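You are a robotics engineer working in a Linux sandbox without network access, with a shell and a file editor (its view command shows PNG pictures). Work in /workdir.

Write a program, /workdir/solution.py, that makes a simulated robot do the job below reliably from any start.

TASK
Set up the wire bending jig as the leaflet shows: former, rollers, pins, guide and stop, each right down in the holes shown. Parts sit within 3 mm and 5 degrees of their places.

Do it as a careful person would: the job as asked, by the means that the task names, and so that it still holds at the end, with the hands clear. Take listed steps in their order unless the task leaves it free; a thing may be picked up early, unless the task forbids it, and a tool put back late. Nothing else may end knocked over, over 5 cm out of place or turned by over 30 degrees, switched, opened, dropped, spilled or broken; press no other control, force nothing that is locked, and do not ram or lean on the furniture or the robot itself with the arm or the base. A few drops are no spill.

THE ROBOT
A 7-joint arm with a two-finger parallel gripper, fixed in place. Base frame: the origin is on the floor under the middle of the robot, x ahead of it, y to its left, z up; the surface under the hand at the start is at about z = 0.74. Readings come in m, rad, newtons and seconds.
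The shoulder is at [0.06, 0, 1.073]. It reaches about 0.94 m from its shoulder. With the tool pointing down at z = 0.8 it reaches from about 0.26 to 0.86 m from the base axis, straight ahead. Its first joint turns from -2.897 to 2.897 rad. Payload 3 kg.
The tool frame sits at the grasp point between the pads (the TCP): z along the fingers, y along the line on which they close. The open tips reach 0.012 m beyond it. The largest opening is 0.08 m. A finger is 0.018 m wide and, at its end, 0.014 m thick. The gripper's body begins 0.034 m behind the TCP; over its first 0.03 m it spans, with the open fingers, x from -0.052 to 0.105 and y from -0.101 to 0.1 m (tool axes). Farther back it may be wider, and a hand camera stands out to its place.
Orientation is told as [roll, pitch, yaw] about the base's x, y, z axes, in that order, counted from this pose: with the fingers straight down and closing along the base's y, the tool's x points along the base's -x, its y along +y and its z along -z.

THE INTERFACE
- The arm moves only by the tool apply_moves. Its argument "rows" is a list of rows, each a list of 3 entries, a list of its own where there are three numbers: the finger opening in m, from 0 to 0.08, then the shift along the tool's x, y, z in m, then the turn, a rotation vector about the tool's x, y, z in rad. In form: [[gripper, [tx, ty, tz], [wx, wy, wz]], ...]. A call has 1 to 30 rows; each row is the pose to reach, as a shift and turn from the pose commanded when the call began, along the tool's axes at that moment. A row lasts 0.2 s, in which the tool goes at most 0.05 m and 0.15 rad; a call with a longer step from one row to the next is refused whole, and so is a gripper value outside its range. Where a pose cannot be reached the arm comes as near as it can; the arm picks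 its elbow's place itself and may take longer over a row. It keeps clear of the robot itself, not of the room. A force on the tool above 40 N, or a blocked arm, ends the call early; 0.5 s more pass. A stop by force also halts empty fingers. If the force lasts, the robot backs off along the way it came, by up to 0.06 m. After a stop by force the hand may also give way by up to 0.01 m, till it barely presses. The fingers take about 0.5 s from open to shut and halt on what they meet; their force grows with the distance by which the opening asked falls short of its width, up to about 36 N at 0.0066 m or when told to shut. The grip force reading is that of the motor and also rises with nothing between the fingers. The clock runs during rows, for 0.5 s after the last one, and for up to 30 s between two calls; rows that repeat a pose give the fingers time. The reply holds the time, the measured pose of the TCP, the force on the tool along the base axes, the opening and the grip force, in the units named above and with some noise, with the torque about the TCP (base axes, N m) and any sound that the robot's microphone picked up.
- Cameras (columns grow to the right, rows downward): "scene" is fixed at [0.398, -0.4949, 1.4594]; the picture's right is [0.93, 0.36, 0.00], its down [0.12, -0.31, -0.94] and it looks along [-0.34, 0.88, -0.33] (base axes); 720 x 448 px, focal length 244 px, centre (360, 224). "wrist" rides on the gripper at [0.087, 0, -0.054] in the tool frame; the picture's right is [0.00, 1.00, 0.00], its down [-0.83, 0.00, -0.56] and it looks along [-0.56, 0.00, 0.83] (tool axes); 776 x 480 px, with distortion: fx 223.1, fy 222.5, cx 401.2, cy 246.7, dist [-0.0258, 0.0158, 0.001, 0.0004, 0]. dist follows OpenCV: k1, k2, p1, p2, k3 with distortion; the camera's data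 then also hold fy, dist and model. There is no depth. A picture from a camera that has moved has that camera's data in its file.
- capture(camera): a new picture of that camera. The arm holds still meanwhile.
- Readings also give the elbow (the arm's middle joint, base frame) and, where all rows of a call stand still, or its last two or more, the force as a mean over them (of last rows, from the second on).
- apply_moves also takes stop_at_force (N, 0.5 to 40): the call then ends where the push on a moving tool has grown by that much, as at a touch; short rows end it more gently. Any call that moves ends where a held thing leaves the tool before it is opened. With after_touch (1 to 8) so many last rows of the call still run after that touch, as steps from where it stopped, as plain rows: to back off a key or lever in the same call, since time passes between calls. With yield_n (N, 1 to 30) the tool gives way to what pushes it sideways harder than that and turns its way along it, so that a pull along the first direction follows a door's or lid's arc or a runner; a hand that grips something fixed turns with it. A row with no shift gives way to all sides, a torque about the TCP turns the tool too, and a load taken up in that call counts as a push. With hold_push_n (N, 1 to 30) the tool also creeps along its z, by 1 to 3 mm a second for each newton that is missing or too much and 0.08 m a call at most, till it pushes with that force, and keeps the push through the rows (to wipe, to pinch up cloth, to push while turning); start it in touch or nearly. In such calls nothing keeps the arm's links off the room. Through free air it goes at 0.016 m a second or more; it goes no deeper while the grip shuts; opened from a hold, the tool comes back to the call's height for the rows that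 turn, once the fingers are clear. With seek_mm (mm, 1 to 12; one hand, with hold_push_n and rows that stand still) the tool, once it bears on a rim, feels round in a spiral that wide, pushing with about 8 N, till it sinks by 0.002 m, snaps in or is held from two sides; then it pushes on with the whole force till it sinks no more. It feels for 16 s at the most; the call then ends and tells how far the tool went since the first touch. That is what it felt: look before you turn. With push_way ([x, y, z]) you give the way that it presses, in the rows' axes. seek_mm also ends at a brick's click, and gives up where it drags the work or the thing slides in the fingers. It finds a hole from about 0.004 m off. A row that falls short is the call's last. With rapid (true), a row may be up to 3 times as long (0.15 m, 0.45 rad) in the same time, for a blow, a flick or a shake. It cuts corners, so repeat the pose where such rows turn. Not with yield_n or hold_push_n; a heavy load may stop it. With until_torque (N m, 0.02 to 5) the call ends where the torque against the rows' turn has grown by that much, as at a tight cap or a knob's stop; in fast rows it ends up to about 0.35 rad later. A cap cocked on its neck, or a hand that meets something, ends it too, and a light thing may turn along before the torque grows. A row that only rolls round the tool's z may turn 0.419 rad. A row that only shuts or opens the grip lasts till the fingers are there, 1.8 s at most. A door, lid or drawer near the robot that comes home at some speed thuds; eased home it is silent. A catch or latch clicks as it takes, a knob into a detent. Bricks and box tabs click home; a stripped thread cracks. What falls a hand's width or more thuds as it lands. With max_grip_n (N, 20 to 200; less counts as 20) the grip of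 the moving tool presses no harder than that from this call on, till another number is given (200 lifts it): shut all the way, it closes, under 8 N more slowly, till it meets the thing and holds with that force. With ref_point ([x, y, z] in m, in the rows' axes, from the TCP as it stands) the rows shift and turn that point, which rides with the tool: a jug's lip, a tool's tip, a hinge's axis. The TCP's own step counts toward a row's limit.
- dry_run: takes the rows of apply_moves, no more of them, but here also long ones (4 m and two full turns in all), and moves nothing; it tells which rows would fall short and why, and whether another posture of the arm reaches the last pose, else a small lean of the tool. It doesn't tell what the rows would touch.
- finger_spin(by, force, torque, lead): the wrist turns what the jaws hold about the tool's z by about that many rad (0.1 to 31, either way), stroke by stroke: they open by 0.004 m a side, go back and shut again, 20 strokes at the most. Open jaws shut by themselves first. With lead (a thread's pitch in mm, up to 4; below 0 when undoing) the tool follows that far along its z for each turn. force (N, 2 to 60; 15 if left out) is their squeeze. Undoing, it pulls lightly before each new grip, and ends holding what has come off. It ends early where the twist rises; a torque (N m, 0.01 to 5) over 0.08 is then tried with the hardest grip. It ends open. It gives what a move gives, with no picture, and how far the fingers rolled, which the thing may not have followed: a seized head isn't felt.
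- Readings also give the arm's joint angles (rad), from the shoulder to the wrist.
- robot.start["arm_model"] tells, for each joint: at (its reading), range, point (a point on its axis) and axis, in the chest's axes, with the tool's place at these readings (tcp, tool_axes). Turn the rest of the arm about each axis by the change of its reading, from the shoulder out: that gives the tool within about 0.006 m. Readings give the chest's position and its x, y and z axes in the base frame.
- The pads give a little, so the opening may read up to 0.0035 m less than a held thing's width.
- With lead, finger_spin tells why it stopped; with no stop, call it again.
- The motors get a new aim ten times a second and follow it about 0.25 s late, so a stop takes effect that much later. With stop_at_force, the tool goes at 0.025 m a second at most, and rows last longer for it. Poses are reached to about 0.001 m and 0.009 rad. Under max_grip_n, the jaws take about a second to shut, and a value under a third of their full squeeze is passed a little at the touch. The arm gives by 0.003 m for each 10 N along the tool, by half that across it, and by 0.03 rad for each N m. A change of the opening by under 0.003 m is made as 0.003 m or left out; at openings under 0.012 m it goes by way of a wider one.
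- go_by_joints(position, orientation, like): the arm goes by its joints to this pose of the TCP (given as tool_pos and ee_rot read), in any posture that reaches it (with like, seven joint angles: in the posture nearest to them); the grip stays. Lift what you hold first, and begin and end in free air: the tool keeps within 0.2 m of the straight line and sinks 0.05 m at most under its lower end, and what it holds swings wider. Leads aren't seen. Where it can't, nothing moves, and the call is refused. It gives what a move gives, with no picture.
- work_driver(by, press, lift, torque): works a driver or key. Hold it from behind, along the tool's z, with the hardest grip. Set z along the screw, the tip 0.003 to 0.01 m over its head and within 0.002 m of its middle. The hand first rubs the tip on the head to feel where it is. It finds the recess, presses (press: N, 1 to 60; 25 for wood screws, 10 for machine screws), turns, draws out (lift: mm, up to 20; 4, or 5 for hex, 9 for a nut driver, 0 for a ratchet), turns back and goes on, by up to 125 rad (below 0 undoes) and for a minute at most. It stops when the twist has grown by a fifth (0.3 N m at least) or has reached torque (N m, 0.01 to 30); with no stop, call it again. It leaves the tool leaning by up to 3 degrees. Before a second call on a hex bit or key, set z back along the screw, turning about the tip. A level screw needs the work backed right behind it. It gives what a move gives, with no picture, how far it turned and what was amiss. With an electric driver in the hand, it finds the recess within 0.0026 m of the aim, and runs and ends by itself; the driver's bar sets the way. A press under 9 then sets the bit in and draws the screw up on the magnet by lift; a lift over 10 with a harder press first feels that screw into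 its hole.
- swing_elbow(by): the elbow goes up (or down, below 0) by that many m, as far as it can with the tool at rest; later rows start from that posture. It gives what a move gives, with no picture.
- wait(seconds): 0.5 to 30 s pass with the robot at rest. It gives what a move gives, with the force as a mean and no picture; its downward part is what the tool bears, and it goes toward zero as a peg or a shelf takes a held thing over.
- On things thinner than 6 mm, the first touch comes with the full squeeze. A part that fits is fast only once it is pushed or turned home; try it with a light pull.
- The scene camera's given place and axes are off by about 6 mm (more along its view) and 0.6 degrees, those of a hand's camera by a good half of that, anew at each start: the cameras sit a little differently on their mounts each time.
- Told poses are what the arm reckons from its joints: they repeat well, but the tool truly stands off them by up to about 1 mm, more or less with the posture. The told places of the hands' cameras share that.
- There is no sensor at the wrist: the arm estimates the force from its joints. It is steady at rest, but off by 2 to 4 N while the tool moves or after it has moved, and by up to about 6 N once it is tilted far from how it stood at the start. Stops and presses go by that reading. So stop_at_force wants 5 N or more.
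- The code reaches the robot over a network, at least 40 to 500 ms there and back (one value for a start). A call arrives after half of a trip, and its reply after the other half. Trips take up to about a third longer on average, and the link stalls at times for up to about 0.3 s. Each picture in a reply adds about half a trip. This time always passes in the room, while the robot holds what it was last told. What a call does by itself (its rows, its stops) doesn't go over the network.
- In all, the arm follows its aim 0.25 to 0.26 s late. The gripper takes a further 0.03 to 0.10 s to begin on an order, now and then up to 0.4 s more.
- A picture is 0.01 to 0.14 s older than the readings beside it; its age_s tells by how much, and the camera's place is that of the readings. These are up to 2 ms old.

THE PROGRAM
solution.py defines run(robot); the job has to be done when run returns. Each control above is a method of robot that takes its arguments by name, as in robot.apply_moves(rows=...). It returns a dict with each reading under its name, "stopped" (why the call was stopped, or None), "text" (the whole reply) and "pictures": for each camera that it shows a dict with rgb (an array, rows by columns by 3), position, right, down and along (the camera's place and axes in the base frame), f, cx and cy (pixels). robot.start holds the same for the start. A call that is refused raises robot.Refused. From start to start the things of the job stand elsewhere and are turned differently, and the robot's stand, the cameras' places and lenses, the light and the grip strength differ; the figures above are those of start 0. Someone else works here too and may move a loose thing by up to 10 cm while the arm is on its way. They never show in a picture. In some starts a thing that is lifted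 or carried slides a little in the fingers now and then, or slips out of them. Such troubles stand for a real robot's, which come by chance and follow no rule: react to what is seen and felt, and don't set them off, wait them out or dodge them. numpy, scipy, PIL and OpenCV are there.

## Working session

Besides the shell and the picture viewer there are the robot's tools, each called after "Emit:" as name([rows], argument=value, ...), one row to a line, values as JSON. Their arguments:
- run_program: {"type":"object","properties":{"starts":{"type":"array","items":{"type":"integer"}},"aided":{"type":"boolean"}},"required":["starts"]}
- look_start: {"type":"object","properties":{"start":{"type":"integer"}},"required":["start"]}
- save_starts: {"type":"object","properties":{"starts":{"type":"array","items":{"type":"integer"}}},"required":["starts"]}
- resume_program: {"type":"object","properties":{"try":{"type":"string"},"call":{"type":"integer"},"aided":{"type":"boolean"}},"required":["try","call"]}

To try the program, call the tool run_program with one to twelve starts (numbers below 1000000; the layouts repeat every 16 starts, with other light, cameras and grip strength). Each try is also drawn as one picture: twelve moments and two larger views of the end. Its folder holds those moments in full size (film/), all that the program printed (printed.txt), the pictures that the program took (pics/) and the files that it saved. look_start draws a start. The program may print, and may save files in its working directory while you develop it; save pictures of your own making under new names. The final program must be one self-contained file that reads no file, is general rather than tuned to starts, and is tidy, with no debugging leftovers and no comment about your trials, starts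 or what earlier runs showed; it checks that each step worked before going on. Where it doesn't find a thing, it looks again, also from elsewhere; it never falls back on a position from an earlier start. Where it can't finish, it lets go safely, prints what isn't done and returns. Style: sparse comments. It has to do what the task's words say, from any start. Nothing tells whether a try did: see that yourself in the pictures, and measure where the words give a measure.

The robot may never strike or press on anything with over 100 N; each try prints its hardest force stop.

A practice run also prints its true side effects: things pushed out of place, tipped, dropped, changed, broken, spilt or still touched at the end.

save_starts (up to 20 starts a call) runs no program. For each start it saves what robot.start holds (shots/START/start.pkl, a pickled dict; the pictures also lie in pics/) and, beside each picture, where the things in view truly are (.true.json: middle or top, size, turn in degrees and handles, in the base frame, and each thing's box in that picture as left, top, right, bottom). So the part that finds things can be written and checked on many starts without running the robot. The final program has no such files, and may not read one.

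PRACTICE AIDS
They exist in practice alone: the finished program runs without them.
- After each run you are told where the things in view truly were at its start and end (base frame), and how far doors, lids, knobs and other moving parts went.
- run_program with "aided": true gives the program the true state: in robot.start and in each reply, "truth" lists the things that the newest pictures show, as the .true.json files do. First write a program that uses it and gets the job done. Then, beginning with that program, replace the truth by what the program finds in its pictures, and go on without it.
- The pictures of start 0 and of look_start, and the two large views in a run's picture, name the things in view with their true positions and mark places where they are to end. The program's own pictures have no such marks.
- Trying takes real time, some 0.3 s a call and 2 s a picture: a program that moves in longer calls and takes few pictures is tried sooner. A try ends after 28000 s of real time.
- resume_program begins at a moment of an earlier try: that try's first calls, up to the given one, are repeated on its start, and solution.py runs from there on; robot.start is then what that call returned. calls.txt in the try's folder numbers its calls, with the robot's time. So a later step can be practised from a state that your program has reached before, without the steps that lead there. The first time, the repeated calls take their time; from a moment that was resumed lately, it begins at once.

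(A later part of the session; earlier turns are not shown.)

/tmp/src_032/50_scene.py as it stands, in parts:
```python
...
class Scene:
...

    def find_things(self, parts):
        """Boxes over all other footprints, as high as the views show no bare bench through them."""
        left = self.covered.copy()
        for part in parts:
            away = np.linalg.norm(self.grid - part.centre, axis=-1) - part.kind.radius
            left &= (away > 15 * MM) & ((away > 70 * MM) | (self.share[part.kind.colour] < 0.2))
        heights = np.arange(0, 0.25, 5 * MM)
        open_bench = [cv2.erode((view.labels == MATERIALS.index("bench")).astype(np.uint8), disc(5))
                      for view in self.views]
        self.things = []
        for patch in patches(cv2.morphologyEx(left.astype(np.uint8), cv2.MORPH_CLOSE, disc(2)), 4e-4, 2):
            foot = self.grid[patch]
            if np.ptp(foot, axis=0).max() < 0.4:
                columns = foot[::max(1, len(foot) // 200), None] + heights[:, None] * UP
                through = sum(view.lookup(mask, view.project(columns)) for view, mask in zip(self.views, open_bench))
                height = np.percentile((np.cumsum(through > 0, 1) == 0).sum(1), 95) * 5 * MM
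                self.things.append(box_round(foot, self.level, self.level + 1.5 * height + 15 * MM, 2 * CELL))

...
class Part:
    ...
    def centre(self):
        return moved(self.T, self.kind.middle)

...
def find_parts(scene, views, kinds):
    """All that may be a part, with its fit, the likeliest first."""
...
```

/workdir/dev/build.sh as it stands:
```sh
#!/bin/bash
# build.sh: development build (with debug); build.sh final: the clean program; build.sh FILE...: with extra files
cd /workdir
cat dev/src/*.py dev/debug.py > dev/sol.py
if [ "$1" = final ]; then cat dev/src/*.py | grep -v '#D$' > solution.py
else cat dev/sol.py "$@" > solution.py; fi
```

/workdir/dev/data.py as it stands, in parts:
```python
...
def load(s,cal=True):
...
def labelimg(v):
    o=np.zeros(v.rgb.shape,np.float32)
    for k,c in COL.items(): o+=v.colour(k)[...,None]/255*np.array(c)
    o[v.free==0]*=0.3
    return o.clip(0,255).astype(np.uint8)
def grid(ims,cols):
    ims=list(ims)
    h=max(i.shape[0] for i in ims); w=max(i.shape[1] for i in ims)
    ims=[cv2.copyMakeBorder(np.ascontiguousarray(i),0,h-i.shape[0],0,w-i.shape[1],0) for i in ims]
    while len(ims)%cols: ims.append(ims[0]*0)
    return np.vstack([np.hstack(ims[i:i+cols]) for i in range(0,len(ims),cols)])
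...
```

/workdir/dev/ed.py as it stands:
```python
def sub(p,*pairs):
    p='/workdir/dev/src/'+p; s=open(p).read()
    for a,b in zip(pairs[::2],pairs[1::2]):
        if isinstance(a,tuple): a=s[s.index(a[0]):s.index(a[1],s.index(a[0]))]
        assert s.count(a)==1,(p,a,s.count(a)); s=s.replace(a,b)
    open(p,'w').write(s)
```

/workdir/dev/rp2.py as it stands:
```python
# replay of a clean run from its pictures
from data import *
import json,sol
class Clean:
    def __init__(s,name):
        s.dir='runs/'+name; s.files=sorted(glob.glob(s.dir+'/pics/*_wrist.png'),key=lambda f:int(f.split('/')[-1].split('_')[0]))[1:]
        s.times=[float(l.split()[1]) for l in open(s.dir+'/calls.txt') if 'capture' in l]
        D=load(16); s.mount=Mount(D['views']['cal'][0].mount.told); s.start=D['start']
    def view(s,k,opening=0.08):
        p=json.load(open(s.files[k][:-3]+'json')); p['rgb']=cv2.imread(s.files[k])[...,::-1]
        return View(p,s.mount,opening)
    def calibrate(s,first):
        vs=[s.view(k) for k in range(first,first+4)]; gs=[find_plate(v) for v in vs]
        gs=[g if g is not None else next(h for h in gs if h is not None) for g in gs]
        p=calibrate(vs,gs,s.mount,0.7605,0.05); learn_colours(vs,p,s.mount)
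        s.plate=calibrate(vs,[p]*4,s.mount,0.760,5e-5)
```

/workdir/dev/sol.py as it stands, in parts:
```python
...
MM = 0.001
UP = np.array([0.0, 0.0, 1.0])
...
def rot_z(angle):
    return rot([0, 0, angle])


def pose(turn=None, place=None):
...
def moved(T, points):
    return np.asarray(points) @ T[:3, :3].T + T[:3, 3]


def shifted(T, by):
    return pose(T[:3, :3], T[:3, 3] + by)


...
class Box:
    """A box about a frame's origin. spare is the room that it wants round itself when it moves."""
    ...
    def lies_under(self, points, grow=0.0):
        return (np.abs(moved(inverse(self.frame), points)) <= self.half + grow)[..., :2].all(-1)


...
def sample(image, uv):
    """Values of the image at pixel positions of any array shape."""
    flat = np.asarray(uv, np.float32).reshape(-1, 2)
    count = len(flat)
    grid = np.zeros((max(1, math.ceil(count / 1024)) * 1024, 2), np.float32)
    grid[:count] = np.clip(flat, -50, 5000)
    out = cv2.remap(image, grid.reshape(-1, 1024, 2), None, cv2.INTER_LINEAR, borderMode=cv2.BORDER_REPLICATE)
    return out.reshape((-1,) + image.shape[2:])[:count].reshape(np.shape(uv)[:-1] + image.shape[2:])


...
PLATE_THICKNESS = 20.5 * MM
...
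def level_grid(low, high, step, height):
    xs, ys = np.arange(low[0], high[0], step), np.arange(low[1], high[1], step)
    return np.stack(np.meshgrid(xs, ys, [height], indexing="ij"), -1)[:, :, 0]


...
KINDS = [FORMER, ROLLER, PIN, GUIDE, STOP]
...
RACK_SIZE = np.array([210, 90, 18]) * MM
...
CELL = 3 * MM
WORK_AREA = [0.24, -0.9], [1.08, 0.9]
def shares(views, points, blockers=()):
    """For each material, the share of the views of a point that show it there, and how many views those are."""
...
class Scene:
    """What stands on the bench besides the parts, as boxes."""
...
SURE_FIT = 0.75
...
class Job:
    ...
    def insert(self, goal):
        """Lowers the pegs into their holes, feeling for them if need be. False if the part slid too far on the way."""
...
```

View /workdir/v/a.png

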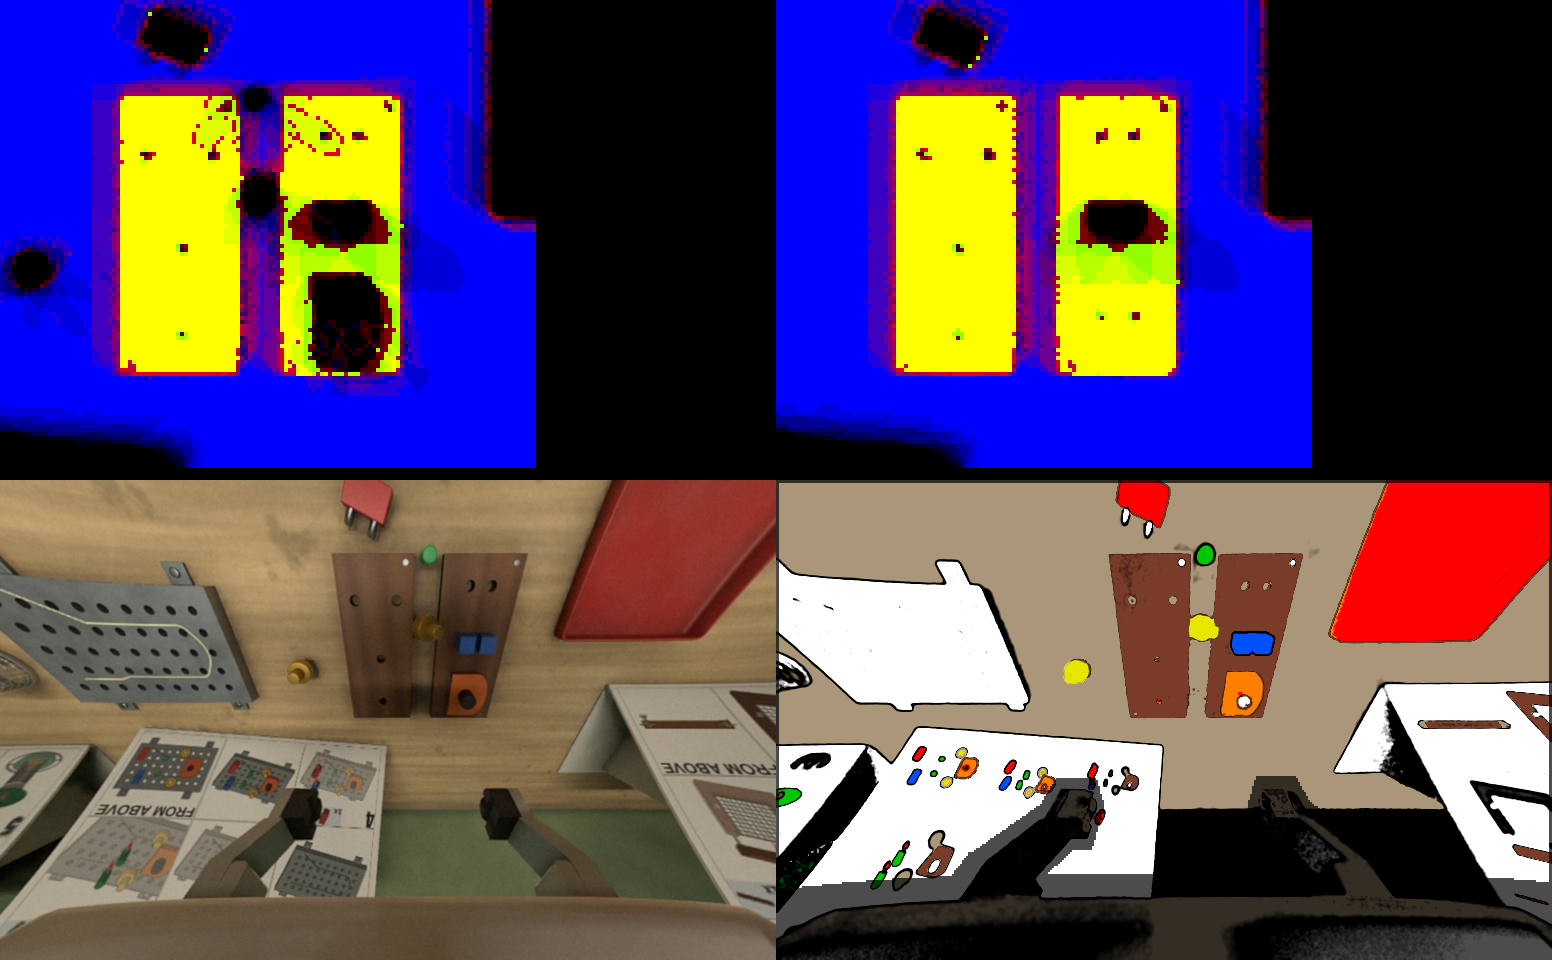

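```bash
cd /workdir && cat > dev/z16.py <<'E'
from rp2 import *
import sol
def racks(self, log):
    tops = level_grid(*WORK_AREA, CELL, self.level + RACK_SIZE[2])
    share, seen = shares(self.views, tops)
    worth = np.where(seen >= 3, share["wood"] - 5 * share["bench"], 0).astype(np.float32)
    face = level_grid(-RACK_SIZE / 2 + CELL / 2, RACK_SIZE / 2, CELL, 0).reshape(-1, 3)
    window = level_grid([-39 * CELL] * 2, [39.5 * CELL] * 2, CELL, 0)
    turns = [pose(rot_z(angle)) for angle in np.radians(range(0, 180, 3))]
    stencils = [Box(turn, RACK_SIZE / 2).lies_under(window).astype(np.float32) for turn in turns]
    slides = level_grid([-0.003, -0.003], [0.0035, 0.0035], MM, 0).reshape(-1, 3)
    def score(frame):
        return sample(worth, (moved(frame, face) - tops[0, 0])[:, 1::-1] / CELL).mean()
    found = []
    while True:
        sums = np.array([cv2.filter2D(worth, -1, stencil, borderType=cv2.BORDER_CONSTANT) for stencil in stencils])
        k, *cell = np.unravel_index(sums.argmax(), sums.shape)
        rough = shifted(turns[k], tops[tuple(cell)] - RACK_SIZE[2] / 2 * UP)
        frame = max((rough @ pose(rot_z(turn), slide) for turn in np.linspace(-0.04, 0.04, 9) for slide in slides), key=score)
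        log.append((frame, score(frame)))
        if score(frame) < 0.4:
            return found
        found.append(Box(frame, RACK_SIZE / 2 + [MM, MM, 0]))
        worth[found[-1].lies_under(tops)] = -5
def fmt(F,P): return '(%4.0f %4.0f %+.0f)'%(*((F[:2,3]-P[:2,3])*1000),(np.degrees(math.atan2(F[1,0],F[0,0]))+90)%180-90)
for name in sys.argv[1:]:
    try:
        R=Clean(name.split('/')[-1]); zs=[json.load(open(f[:-3]+'json'))['position'][2] for f in R.files[:12]]
        first=next(k for k in range(1,8) if zs[k]<1.0); R.calibrate(first)
        vs=[R.view(k) for k in range(first+4,first+13)]; sc=Scene(R.plate,vs); log=[]; t=time.time(); racks(sc,log)
        print(name.split('/')[-1],'old',*[fmt(b.frame,R.plate) for b in sc.blocks[3:]],'new',*['%s %.2f'%(fmt(F,R.plate),s) for F,s in log],'%.1fs'%(time.time()-t),flush=True)
    except Exception as e: print(name,'ERR',repr(e)[:80],flush=True)
E
(python dev/z16.py runs/032_* runs/029_* runs/024_* > /tmp/z16a.txt 2>&1 &); timeout 570 python dev/z16.py runs/017_* runs/018_* runs/019_* > /tmp/z16b.txt 2>&1; sleep 20; cat /tmp/z16a.txt /tmp/z16b.txt
```

```text
032_start87 old (  -2  321 +0) (  -2  441 +0) new (  -2  321 +0) 0.85 (  -2  441 +0) 0.67 ( 127  912 +65) 0.14 1.5s
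032_start88 old (   0  322 +0) (  -0  442 +0) new (  -0  322 -1) 0.89 (  -0  442 +0) 0.60 ( 127  932 +73) 0.20 1.8s
032_start89 old (  -2  322 +0) new (  -2  322 -1) 0.92 (   0  442 +0) 0.55 ( 147  934 +41) 0.16 1.9s
032_start90 old (  -1  321 +0) (  -2  441 +0) new (  -1  320 +0) 0.88 (  -1  441 +0) 0.58 ( 152  904 +13) 0.13 1.6s
032_start91 old (  -1  441 -1) (   0  321 +0) new (   0  441 -1) 0.86 (   0  321 +0) 0.85 ( 128  930 +72) 0.18 2.0s
032_start92 old (  -3  322 +0) (   0  442 +0) new (  -2  322 +0) 0.91 (  -0  442 +0) 0.77 ( 127  934 +70) 0.18 2.0s
032_start93 old (  -2  323 +0) (  -2  443 +0) new (  -1  323 +0) 0.89 (  -1  443 +0) 0.71 ( 116  878 +78) 0.11 2.1s
032_start94 old (  -2  323 +0) (  -2  443 +0) new (  -2  323 +0) 0.85 (  -1  443 +0) 0.59 ( 142  936 +47) 0.18 1.9s
032_start95 old (  -1  320 +0) (  -1  440 +0) new (  -2  321 +0) 0.84 (  -2  441 +0) 0.71 ( 151  932 +35) 0.13 1.9s
032_start96 old (  -3  321 +0) (  -3  441 +0) new (  -3  321 +0) 0.90 (  -2  442 -1) 0.73 ( 128  918 +62) 0.16 1.6s
032_start97 old (  -2  322 +0) (  -2  442 +0) new (  -2  322 +0) 0.94 (  -2  442 +0) 0.66 ( 118  931 +82) 0.17 1.7s
032_start98 old (  -2  320 +0) (   1  440 +0) new (  -2  320 +0) 0.85 (   0  441 +0) 0.66 ( 122  931 +81) 0.17 1.7s
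029_start68 old (  -1  323 +0) (  -1  443 +0) new (  -1  322 +0) 0.85 (  -1  442 +0) 0.71 ( 116  891 +81) 0.13 1.8s
029_start76 old (  -2  321 +0) (  -2  442 +0) new (  -3  322 +0) 0.91 (  -3  442 +0) 0.76 ( 126  935 +73) 0.19 1.4s
029_start77 old (  -2  321 -1) (   1  441 +0) new (  -1  321 -1) 0.90 (   1  441 +0) 0.70 ( 151  934 +38) 0.17 1.8s
029_start78 old (  -2  320 +0) (  -2  443 +0) new (  -2  321 +0) 0.88 (  -1  443 +0) 0.56 ( 151  901 +11) 0.15 1.6s
029_start79 old (  -1  320 -1) (  -1  441 +0) new (  -1  320 -1) 0.81 (  -1  441 +0) 0.68 ( 122  933 +82) 0.15 1.3s
029_start80 old (   0  320 +0) (  -1  442 -1) new (  -0  320 +0) 0.90 (  -0  442 -1) 0.76 ( 138  922 +56) 0.17 1.6s
029_start81 old (   1  321 +0) (   1  443 +0) new (   1  321 +0) 0.94 (   1  443 +0) 0.68 ( 135  926 +59) 0.12 1.6s
029_start82 old (  -3  322 +0) (  -2  442 +0) new (  -3  322 +0) 0.85 (  -2  442 +0) 0.68 ( 121  942 +81) 0.17 2.1s
029_start83 old (  -3  321 +0) new (  -3  321 +0) 0.89 (  -1  443 +0) 0.56 ( 114  943 +85) 0.19 2.3s
029_start84 old (  -2  322 +0) (  -1  442 +0) new (  -1  322 -1) 0.87 (  -1  442 +0) 0.69 ( 135  941 +56) 0.16 2.8s
029_start85 old (   1  442 +0) (   0  321 -0) new (   0  442 +0) 0.91 (   0  321 -1) 0.86 ( 135  927 +59) 0.16 1.9s
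029_start86 old (  -3  321 -0) (   0  441 +0) new (  -2  320 -1) 0.94 (  -0  441 -1) 0.65 ( 131  916 +67) 0.20 2.1s
024_start64 old (  -3  322 +0) (  -2  442 +0) new (  -2  322 +0) 0.91 (  -2  442 -1) 0.76 ( 133  926 +59) 0.14 2.1s
024_start65 old (  -1  321 +0) (   0  443 -1) new (  -1  321 +0) 0.94 (   1  442 -1) 0.65 ( 126  903 +66) 0.16 2.1s
024_start66 old (  -2  322 -1) (  -0  442 +0) new (  -2  322 -1) 0.85 (  -0  442 +0) 0.70 ( 120  926 +79) 0.16 1.8s
024_start67 old (  -0  321 +0) (  -1  442 -1) new (  -1  321 +0) 0.94 (  -1  442 -1) 0.59 ( 134  931 +61) 0.19 2.0s
024_start68 old (  -1  323 +0) (  -1  443 +0) new (  -1  323 +0) 0.84 (  -1  443 +0) 0.70 ( 122  891 +74) 0.13 2.3s
024_start69 old (   1  443 +0) (  -1  321 -1) new (   1  443 +0) 0.91 (  -0  321 -1) 0.83 ( 117  899 +82) 0.17 1.8s
024_start70 old (   0  321 +0) (  -0  443 -1) new (  -0  321 +0) 0.95 (  -0  443 -1) 0.67 ( 131  932 +62) 0.18 2.1s
024_start71 old (  -2  322 +0) (  -2  442 +0) new (  -3  322 +0) 0.86 (  -2  442 -1) 0.70 ( 133  922 +59) 0.13 1.6s
024_start72 old (  -2  319 +0) (  -2  442 +0) new (  -3  320 -1) 0.88 (  -2  442 -1) 0.58 ( 128  931 +74) 0.12 1.6s
024_start73 old (  -1  321 -1) (   1  442 +0) new (  -1  321 -1) 0.89 (   1  442 +0) 0.55 ( 123  939 +82) 0.11 1.7s
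024_start74 old (  -2  321 +0) (  -2  441 +0) new (  -1  321 +0) 0.89 (  -1  442 +0) 0.57 ( 153  903 +14) 0.14 1.7s
017_start32 old (  -0  321 +0) (  -0  441 +0) new (  -1  322 +0) 0.92 (  -1  442 -1) 0.80 ( 132  923 +59) 0.16 1.6s
017_start33 old (  -1  320 +0) new (  -1  319 +0) 0.96 (  -2  422 +0) 0.41 ( -26  512 +0) 0.01 1.9s
017_start34 old (   0  322 +0) (   1  442 +0) new (   0  321 +0) 0.87 (   0  442 +0) 0.69 ( 119  931 +80) 0.19 1.9s
017_start35 old (  -3  323 -1) (  -2  444 +0) new (  -3  323 -1) 0.87 (  -2  444 +0) 0.55 ( 108  890 +83) 0.11 1.5s
017_start37 old (   1  442 +0) (  -1  322 +0) new (   1  442 +0) 0.91 (  -1  321 +0) 0.87 ( 122  934 +82) 0.13 1.7s
017_start40 old (  -0  322 +0) (  -0  442 +0) new (  -0  321 +0) 0.89 (  -0  442 +0) 0.59 ( 131  939 +71) 0.17 2.6s
017_start41 old (  -1  323 +0) (  -2  443 +0) new (  -1  322 -1) 0.90 (  -1  442 +0) 0.56 ( 114  883 +80) 0.14 1.9s
017_start42 old (  -1  322 +0) (  -1  442 +0) new (   1  321 +0) 0.88 (  -1  442 +0) 0.57 ( 114  875 +80) 0.22 1.5s
017_start43 old (  -1  443 -1) (  -0  321 +0) new (  -1  443 -1) 0.90 (  -1  322 +0) 0.88 ( 131  937 +70) 0.15 1.7s
017_start46 old (  -1  321 +0) (  -1  441 +0) new (  -2  320 +0) 0.88 (  -1  441 -1) 0.58 ( 122  928 +70) 0.22 2.0s
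018_start36 old (  -1  322 -1) (  -1  443 +0) new (  -1  322 -1) 0.83 (  -1  443 +0) 0.68 ( 120  894 +72) 0.16 2.2s
018_start38 old (  -3  321 -0) (  -0  442 -1) new (  -2  322 +0) 0.94 (  -0  443 -1) 0.67 ( 133  923 +61) 0.20 1.9s
018_start39 old (  -0  322 +0) (  -0  444 +0) new (  -1  322 +0) 0.86 (  -1  444 +0) 0.70 ( 136  924 +56) 0.21 1.8s
018_start44 old (  -0  321 +0) (  -0  441 +0) new (  -1  321 +0) 0.91 (  -1  442 +0) 0.77 ( 129  934 +72) 0.17 1.7s
018_start45 old (  -1  321 +0) (  -2  443 +0) new (  -1  321 -1) 0.88 (  -1  443 +0) 0.67 ( 117  892 +78) 0.17 1.5s
018_start47 old (  -2  320 +0) (  -2  443 +0) new (  -2  321 +0) 0.83 (  -2  443 +0) 0.70 ( 155  906 +14) 0.16 2.0s
018_start49 old (  -2  321 +0) (   1  442 +0) new (  -2  322 +0) 0.93 (   0  442 -1) 0.66 ( 120  925 +82) 0.16 1.6s
018_start53 old (   1  442 +0) (   1  321 -1) new (   1  442 +0) 0.91 (   1  321 -1) 0.86 ( 121  931 +82) 0.16 1.8s
018_start58 old (  -1  321 +0) (  -1  442 +0) new (  -2  322 +0) 0.88 (  -2  442 +0) 0.55 ( 112  884 +77) 0.20 2.0s
018_start62 old (  -1  321 +0) (   1  441 +0) new (  -1  321 +0) 0.88 (   1  442 +0) 0.56 ( 120  893 +77) 0.16 2.4s
019_start48 old (  -3  321 +0) (  -3  441 +0) new (  -2  321 +0) 0.90 (  -2  442 -1) 0.75 ( 136  927 +56) 0.20 2.1s
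019_start50 old (  -4  322 +0) (  -0  442 +0) new (  -4  322 +0) 0.86 (  -1  442 +0) 0.65 ( 121  937 +80) 0.16 1.7s
019_start51 old (   0  321 +0) (   0  444 +0) new (  -0  321 +0) 0.93 (  -0  442 -1) 0.57 ( 120  940 +85) 0.18 1.9s
019_start52 old (  -2  321 -1) (  -2  443 +0) new (  -2  321 -1) 0.85 (  -2  443 +0) 0.68 ( 121  895 +74) 0.17 2.1s
019_start54 old (  -0  321 -1) (   1  441 +0) new (   0  321 -1) 0.93 (   0  442 +0) 0.62 ( 108  890 +82) 0.12 2.1s
019_start55 old (   0  322 +0) (  -0  442 +0) new (  -0  322 +0) 0.86 (  -0  442 +0) 0.68 ( 109  845 +81) 0.14 1.5s
019_start56 old (  -4  321 +0) (  -4  441 +0) new (  -4  320 +0) 0.89 (  -4  441 +0) 0.59 ( 125  928 +73) 0.20 1.9s
019_start57 old (  -1  320 +0) (  -2  443 +0) new (  -1  320 -1) 0.89 (  -1  442 +0) 0.51 ( 125  936 +81) 0.14 1.7s
019_start59 old (  -0  442 +0) (  -3  322 +0) new (  -1  442 -1) 0.89 (  -4  322 +0) 0.85 ( 130  933 +74) 0.14 1.6s
019_start60 old (  -1  322 +0) (  -1  444 +0) new (  -1  322 +0) 0.90 (  -1  444 +0) 0.75 ( 132  950 +73) 0.15 2.4s
019_start61 old (  -1  321 +0) (   1  440 +0) new (  -1  321 +0) 0.90 (   1  441 -1) 0.70 ( 131  943 +78) 0.17 2.3s
019_start63 old (  -3  320 +0) (  -2  443 +0) new (  -3  321 +0) 0.81 (  -2  443 +0) 0.68 ( 118  934 +83) 0.14 2.5s
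```

```bash
cd /workdir && cat > dev/z15.py <<'E'
from rp2 import *
R=Clean(sys.argv[1]); zs=[json.load(open(f[:-3]+'json'))['position'][2] for f in R.files[:12]]
first=next(k for k in range(1,8) if zs[k]<1.0); R.calibrate(first); print(R.mount.grey,R.mount.bench)
ims=[]
vs=[R.view(k) for k in range(first+4,first+13)]
level=R.plate[2,3]-PLATE_THICKNESS
tops=level_grid([0.5,R.plate[1,3]+0.2],[0.85,R.plate[1,3]+0.6],CELL,level+RACK_SIZE[2]); share,seen=shares(vs,tops)
worth=np.where(seen>=3,share['wood']-5*share['bench'],0)
im=np.dstack([share['bench']*255,(worth>0.5)*255,share['wood']*255]).astype(np.uint8)
ims.append(cv2.resize(im,None,fx=4,fy=4,interpolation=0)); ims.append(cv2.resize((seen*28).astype(np.uint8)[...,None].repeat(3,2),None,fx=4,fy=4,interpolation=0))
for v in vs[2],vs[5]: ims+=[v.rgb[...,::-1],labelimg(v)]
cv2.imwrite('v/a.png',cv2.resize(grid(ims,2),None,fx=0.75,fy=0.75))
E
python dev/z15.py 017_start33
```

```text
[ 0.0109 -0.1146] [ 0.1992 -0.2799]
```

View /workdir/v/a.png

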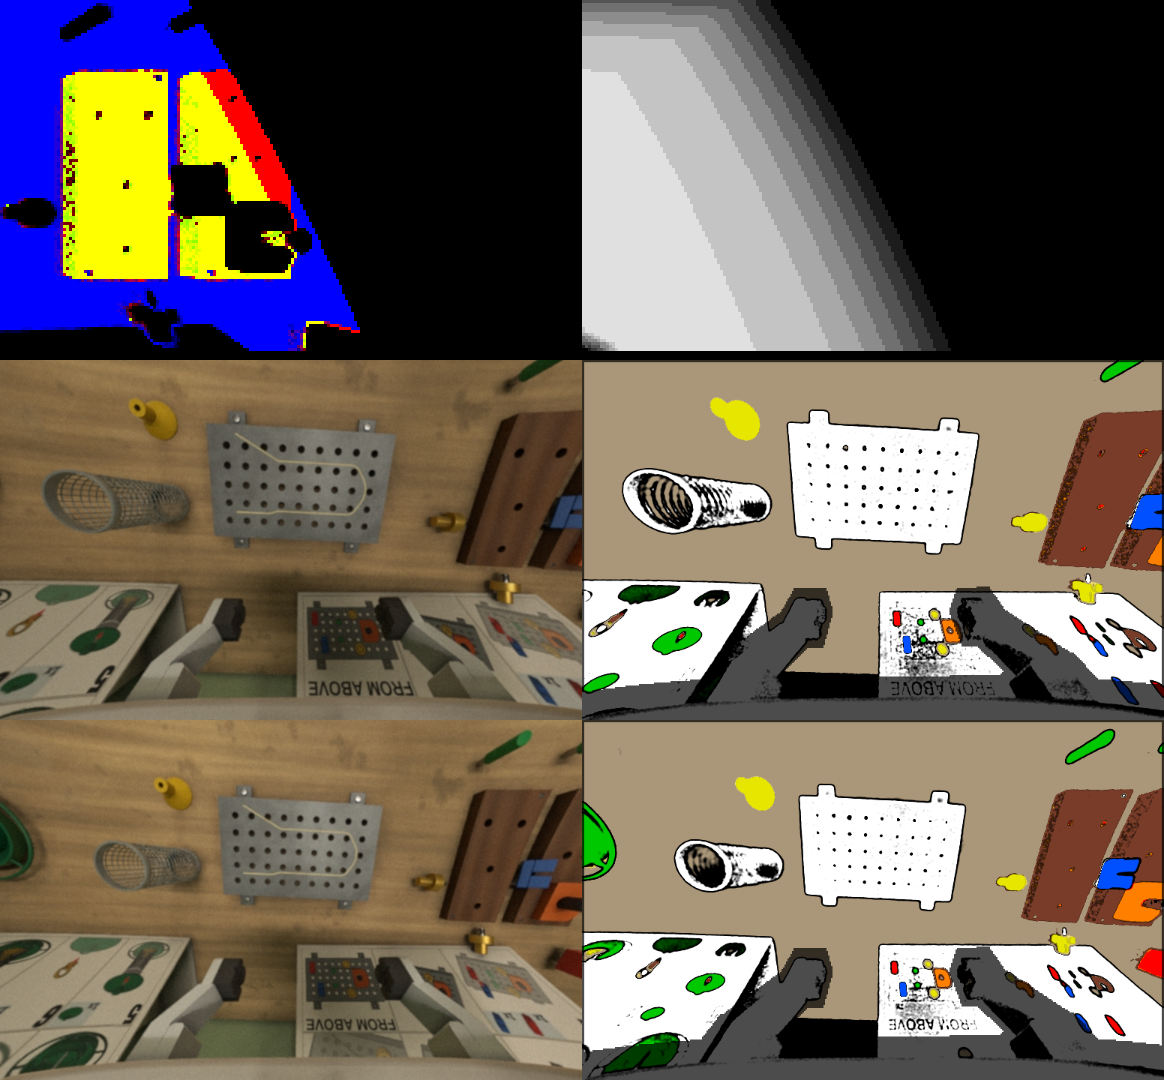

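```bash
cd /workdir && python - <<'E'
import sys
sys.path.insert(0,'dev')
from ed import sub
sub('50_scene.py',
 ('''        face = level_grid(-RACK_SIZE / 2 + CELL / 2''','''    def find_things'''),
'''        face = level_grid(-RACK_SIZE / 2 + CELL / 2, RACK_SIZE / 2, CELL, 0).reshape(-1, 3)
        window = level_grid([-39 * CELL] * 2, [39.5 * CELL] * 2, CELL, 0)
        turns = [pose(rot_z(angle)) for angle in np.radians(range(0, 180, 3))]
        stencils = [Box(turn, RACK_SIZE / 2).lies_under(window).astype(np.float32) for turn in turns]
        nudges = [pose(rot_z(turn), slide) for turn in np.linspace(-0.04, 0.04, 9)
                  for slide in level_grid([-3 * MM] * 2, [3.5 * MM] * 2, MM, 0).reshape(-1, 3)]

        def score(frame):
            return sample(worth, (moved(frame, face) - tops[0, 0])[:, 1::-1] / CELL).mean()

        found = []
        while True:
            sums = np.array([cv2.filter2D(worth, -1, stencil, borderType=cv2.BORDER_CONSTANT) for stencil in stencils])
            turn, row, column = np.unravel_index(sums.argmax(), sums.shape)
            rough = shifted(turns[turn], tops[row, column] - RACK_SIZE[2] / 2 * UP)
            frame = max((rough @ nudge for nudge in nudges), key=score)
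            if score(frame) < 0.36:
                return found
            found.append(Box(frame, RACK_SIZE / 2 + [MM, MM, 0]))
            worth[found[-1].lies_under(tops)] = -5

''')
E
bash dev/build.sh final && python dev/lint.py
cat > dev/z17.py <<'E'
# whole first survey of clean runs, against the true places
from rp2 import *
for name in sys.argv[1:]:
    try:
        R=Clean(name.split('/')[-1]); zs=[json.load(open(f[:-3]+'json'))['position'][2] for f in R.files[:12]]
        first=next(k for k in range(1,8) if zs[k]<1.0); R.calibrate(first)
        vs=[R.view(k) for k in range(first+4,first+13)]; sc=Scene(R.plate,vs); found=find_parts(sc,vs,KINDS)
        parts=[]
        for p,f in found:
            if f>SURE_FIT and all(np.linalg.norm(q.centre-p.centre)>0.012 for q in parts) and sum(q.kind is p.kind for q in parts)<len(p.kind.places): parts.append(p)
        sc.find_things(parts)
        P=R.plate[:3,3]
        odd=[(((b.frame[:2,3]-P[:2])*1000).round().astype(int).tolist(),(b.half*2000).round().astype(int).tolist()) for b in sc.things if -0.17<b.frame[1,3]-P[1]<0.75]
        print(name.split('/')[-1],'racks',len(sc.blocks)-3,'trays',len(sc.trays),'leaf',len(sc.leaflets),'sure',len(parts),'weak',[(p.kind.name,round(float(f),2)) for p,f in found if f<0.82 and p.centre[1]>P[1]-0.15],'things',odd,flush=True)
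    except Exception as e: print(name,'ERR',repr(e)[:80],flush=True)
E
(python dev/z17.py runs/032_* runs/029_* > /tmp/z17a.txt 2>&1 &); timeout 570 python dev/z17.py runs/024_* runs/019_* > /tmp/z17b.txt 2>&1; sleep 20; cat /tmp/z17a.txt /tmp/z17b.txt
```

```text
unused def run
2052 lines
032_start87 racks 2 trays 1 leaf 4 sure 7 weak [] things []
032_start88 racks 2 trays 1 leaf 4 sure 7 weak [('pin', 0.82)] things []
032_start89 racks 2 trays 1 leaf 4 sure 7 weak [('pin', 0.79)] things []
032_start90 racks 2 trays 1 leaf 3 sure 7 weak [] things []
032_start91 racks 2 trays 1 leaf 5 sure 7 weak [] things []
032_start92 racks 2 trays 1 leaf 4 sure 7 weak [] things []
032_start93 racks 2 trays 1 leaf 4 sure 6 weak [('pin', 0.82), ('pin', 0.81), ('roller', 0.68)] things [([343, 178], [139, 31, 390])]
032_start94 racks 2 trays 1 leaf 4 sure 7 weak [] things [([341, -93], [55, 26, 390])]
032_start95 racks 2 trays 1 leaf 3 sure 7 weak [] things []
032_start96 racks 2 trays 1 leaf 4 sure 7 weak [('roller', 0.81)] things []
032_start97 racks 2 trays 1 leaf 4 sure 6 weak [('roller', 0.42)] things []
032_start98 racks 2 trays 1 leaf 4 sure 7 weak [('pin', 0.77), ('pin', 0.76)] things []
029_start68 racks 2 trays 1 leaf 4 sure 7 weak [] things []
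029_start76 racks 2 trays 1 leaf 5 sure 7 weak [] things []
029_start77 racks 2 trays 1 leaf 3 sure 7 weak [('pin', 0.8), ('roller', 0.76), ('pin', 0.75)] things [([340, 162], [111, 33, 390])]
029_start78 racks 2 trays 1 leaf 3 sure 7 weak [] things []
029_start79 racks 2 trays 1 leaf 4 sure 7 weak [] things []
029_start80 racks 2 trays 1 leaf 4 sure 7 weak [] things []
029_start81 racks 2 trays 1 leaf 4 sure 6 weak [('roller', 0.45)] things []
029_start82 racks 2 trays 1 leaf 3 sure 7 weak [('pin', 0.82), ('pin', 0.8)] things []
029_start83 racks 2 trays 1 leaf 3 sure 7 weak [] things []
029_start84 racks 2 trays 1 leaf 4 sure 7 weak [('former', 0.19)] things []
029_start85 racks 2 trays 1 leaf 4 sure 7 weak [] things []
029_start86 racks 2 trays 1 leaf 4 sure 7 weak [] things []
024_start64 racks 2 trays 1 leaf 4 sure 7 weak [('roller', 0.82)] things []
024_start65 racks 2 trays 1 leaf 3 sure 7 weak [('roller', 0.77)] things []
024_start66 racks 2 trays 1 leaf 4 sure 7 weak [] things []
024_start67 racks 2 trays 1 leaf 4 sure 7 weak [] things []
024_start68 racks 2 trays 1 leaf 4 sure 7 weak [] things []
024_start69 racks 2 trays 1 leaf 4 sure 7 weak [] things []
024_start70 racks 2 trays 1 leaf 5 sure 7 weak [] things []
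024_start71 racks 2 trays 1 leaf 4 sure 7 weak [] things []
024_start72 racks 2 trays 1 leaf 3 sure 7 weak [('pin', 0.79), ('pin', 0.78)] things []
024_start73 racks 2 trays 1 leaf 3 sure 7 weak [('pin', 0.8)] things []
024_start74 racks 2 trays 1 leaf 3 sure 7 weak [] things []
024_start75 racks 2 trays 1 leaf 5 sure 6 weak [('pin', 0.8), ('roller', 0.75)] things []
019_start48 racks 2 trays 1 leaf 4 sure 7 weak [] things []
019_start50 racks 2 trays 1 leaf 5 sure 7 weak [('pin', 0.79), ('pin', 0.78)] things []
019_start51 racks 2 trays 1 leaf 3 sure 7 weak [] things []
019_start52 racks 2 trays 1 leaf 4 sure 7 weak [('guide', 0.79)] things []
019_start54 racks 2 trays 1 leaf 3 sure 7 weak [('pin', 0.81)] things []
019_start55 racks 2 trays 1 leaf 4 sure 7 weak [] things []
019_start56 racks 2 trays 1 leaf 5 sure 7 weak [] things []
019_start57 racks 2 trays 1 leaf 3 sure 7 weak [('pin', 0.81)] things []
019_start59 racks 2 trays 1 leaf 4 sure 5 weak [('guide', 0.76), ('pin', 0.73), ('roller', 0.67)] things []
019_start60 racks 2 trays 1 leaf 3 sure 7 weak [] things []
019_start61 racks 2 trays 1 leaf 3 sure 7 weak [] things [([342, 176], [105, 30, 390])]
019_start63 racks 2 trays 1 leaf 4 sure 7 weak [] things []
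```

```bash
cd /workdir && cat > dev/z18.py <<'E'
from rp2 import *
for name in sys.argv[1:]:
        R=Clean(name.split('/')[-1]); zs=[json.load(open(f[:-3]+'json'))['position'][2] for f in R.files[:12]]
        first=next(k for k in range(1,8) if zs[k]<1.0); R.calibrate(first)
        vs=[R.view(k) for k in range(first+4,first+13)]; sc=Scene(R.plate,vs); sc.find_things([])
        P=R.plate[:3,3]
        f=lambda b:'(%d,%d w%d a%d)'%(*((b.frame[:2,3]-P[:2])*1000),b.half[1]*2000,np.degrees(math.atan2(b.frame[1,0],b.frame[0,0])))
        g=lambda b:'(%d,%d %dx%d h%d)'%(*((b.frame[:2,3]-P[:2])*1000),*(b.half*2000))
        print(name.split('/')[-1],'y %.2f'%P[1],*sorted(map(f,sc.leaflets)),'|',*[g(b) for b in sc.things if b.frame[1,3]-P[1]>0.72],flush=True)
E
(python dev/z18.py runs/032_* > /tmp/z17a.txt 2>&1 &); timeout 570 python dev/z18.py runs/029_* > /tmp/z17b.txt 2>&1; sleep 10; cat /tmp/z17a.txt /tmp/z17b.txt
```

```text
032_start87 y -0.04 (205,801 w311 a0) (315,265 w429 a0) (319,-418 w432 a0) (515,834 w194 a0) | (-230,845 189x81 h390) (290,880 120x54 h390)
032_start88 y -0.19 (205,876 w423 a0) (302,160 w426 a2) (319,-419 w434 a0) (517,893 w305 a0) | (-224,861 222x92 h389) (307,967 249x90 h389)
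032_start89 y -0.14 (-112,857 w240 a0) (205,851 w413 a0) (301,97 w424 a-5) (318,-421 w435 a0) | (-212,998 45x30 h390) (309,935 210x93 h390)
032_start90 y -0.04 (205,799 w314 a0) (320,-418 w431 a0) (320,185 w428 a0) | (-228,845 86x190 h389) (300,881 119x77 h389)
032_start91 y -0.19 (205,877 w425 a0) (319,-340 w317 a0) (319,-561 w192 a0) (319,187 w425 a0) (515,881 w302 a0) | (-227,846 190x87 h389) (308,961 258x90 h389)
032_start92 y -0.19 (205,877 w426 a0) (318,-417 w431 a0) (326,179 w423 a0) (518,882 w302 a0) | (-227,856 205x91 h390) (310,965 252x96 h390)
032_start93 y -0.09 (-113,856 w243 a-1) (204,826 w362 a0) (279,262 w430 a-4) (319,-416 w431 a0) | (308,912 156x96 h389)
032_start94 y -0.09 (-114,853 w227 a0) (205,825 w362 a0) (298,85 w427 a-8) (318,-365 w368 a0) | (306,911 161x91 h389)
032_start95 y -0.19 (203,876 w426 a0) (319,-418 w428 a0) (323,236 w423 a0) | (-230,879 252x84 h389) (307,957 263x92 h389)
032_start96 y -0.04 (205,801 w315 a0) (317,-420 w434 a0) (321,190 w429 a-2) (517,847 w170 a0) | (-229,846 189x84 h389) (291,885 56x111 h389)
032_start97 y -0.24 (-114,853 w234 a0) (203,881 w432 a0) (316,220 w426 a1) (319,-367 w377 a0) | (219,992 294x267 h389)
032_start98 y -0.29 (206,877 w429 a0) (288,163 w425 a0) (316,-410 w437 a0) (516,925 w228 a0) | (-223,863 227x94 h389) (286,1044 267x359 h389)
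029_start68 y -0.09 (-113,873 w270 a0) (204,827 w363 a0) (319,-392 w426 a0) (321,249 w426 a-1) | (303,906 168x84 h389)
029_start76 y -0.19 (205,877 w426 a0) (318,-345 w320 a0) (319,-567 w176 a0) (326,177 w426 a0) (516,899 w293 a0) | (-226,858 212x91 h389) (308,964 252x90 h389)
029_start77 y -0.09 (207,825 w365 a0) (280,259 w430 a-5) (316,-422 w428 a0) | (-228,873 236x83 h389) (310,913 156x93 h389)
029_start78 y -0.09 (206,825 w365 a0) (299,84 w423 a-8) (319,-364 w362 a0) | (-229,872 236x80 h389) (308,908 165x90 h389)
029_start79 y -0.19 (-111,849 w225 a0) (206,876 w423 a0) (317,-423 w431 a0) (323,232 w425 a0) | (-204,987 39x30 h390) (308,965 252x90 h390)
029_start80 y -0.04 (207,800 w314 a0) (317,-422 w434 a0) (323,188 w429 a-2) (517,818 w203 a0) | (-226,847 189x84 h389) (297,888 63x108 h389)
029_start81 y -0.24 (-111,854 w230 a0) (205,881 w428 a0) (317,219 w426 a2) (319,-416 w431 a0) | (224,990 263x299 h389)
029_start82 y -0.29 (205,881 w432 a0) (289,163 w423 a0) (318,-345 w320 a0) | (-226,859 217x91 h389) (284,1051 261x354 h389)
029_start83 y -0.09 (205,827 w363 a0) (319,-420 w435 a0) (329,76 w428 a0) | (-229,842 177x84 h389) (302,911 80x158 h389)
029_start84 y -0.09 (-114,873 w270 a0) (206,826 w362 a0) (320,-389 w419 a0) (323,249 w426 a-1) | (304,904 171x81 h389)
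029_start85 y -0.19 (-111,844 w216 a0) (206,876 w423 a0) (312,167 w423 a0) (317,-419 w434 a0) | (-203,983 33x48 h390) (309,957 92x266 h390)
029_start86 y -0.09 (206,825 w365 a0) (316,-559 w201 a0) (317,-338 w305 a0) (319,181 w423 a0) | (-227,838 174x81 h389) (303,905 171x81 h389)
```

```bash
cd /workdir && bash dev/build.sh
```

```text
(no output)
```

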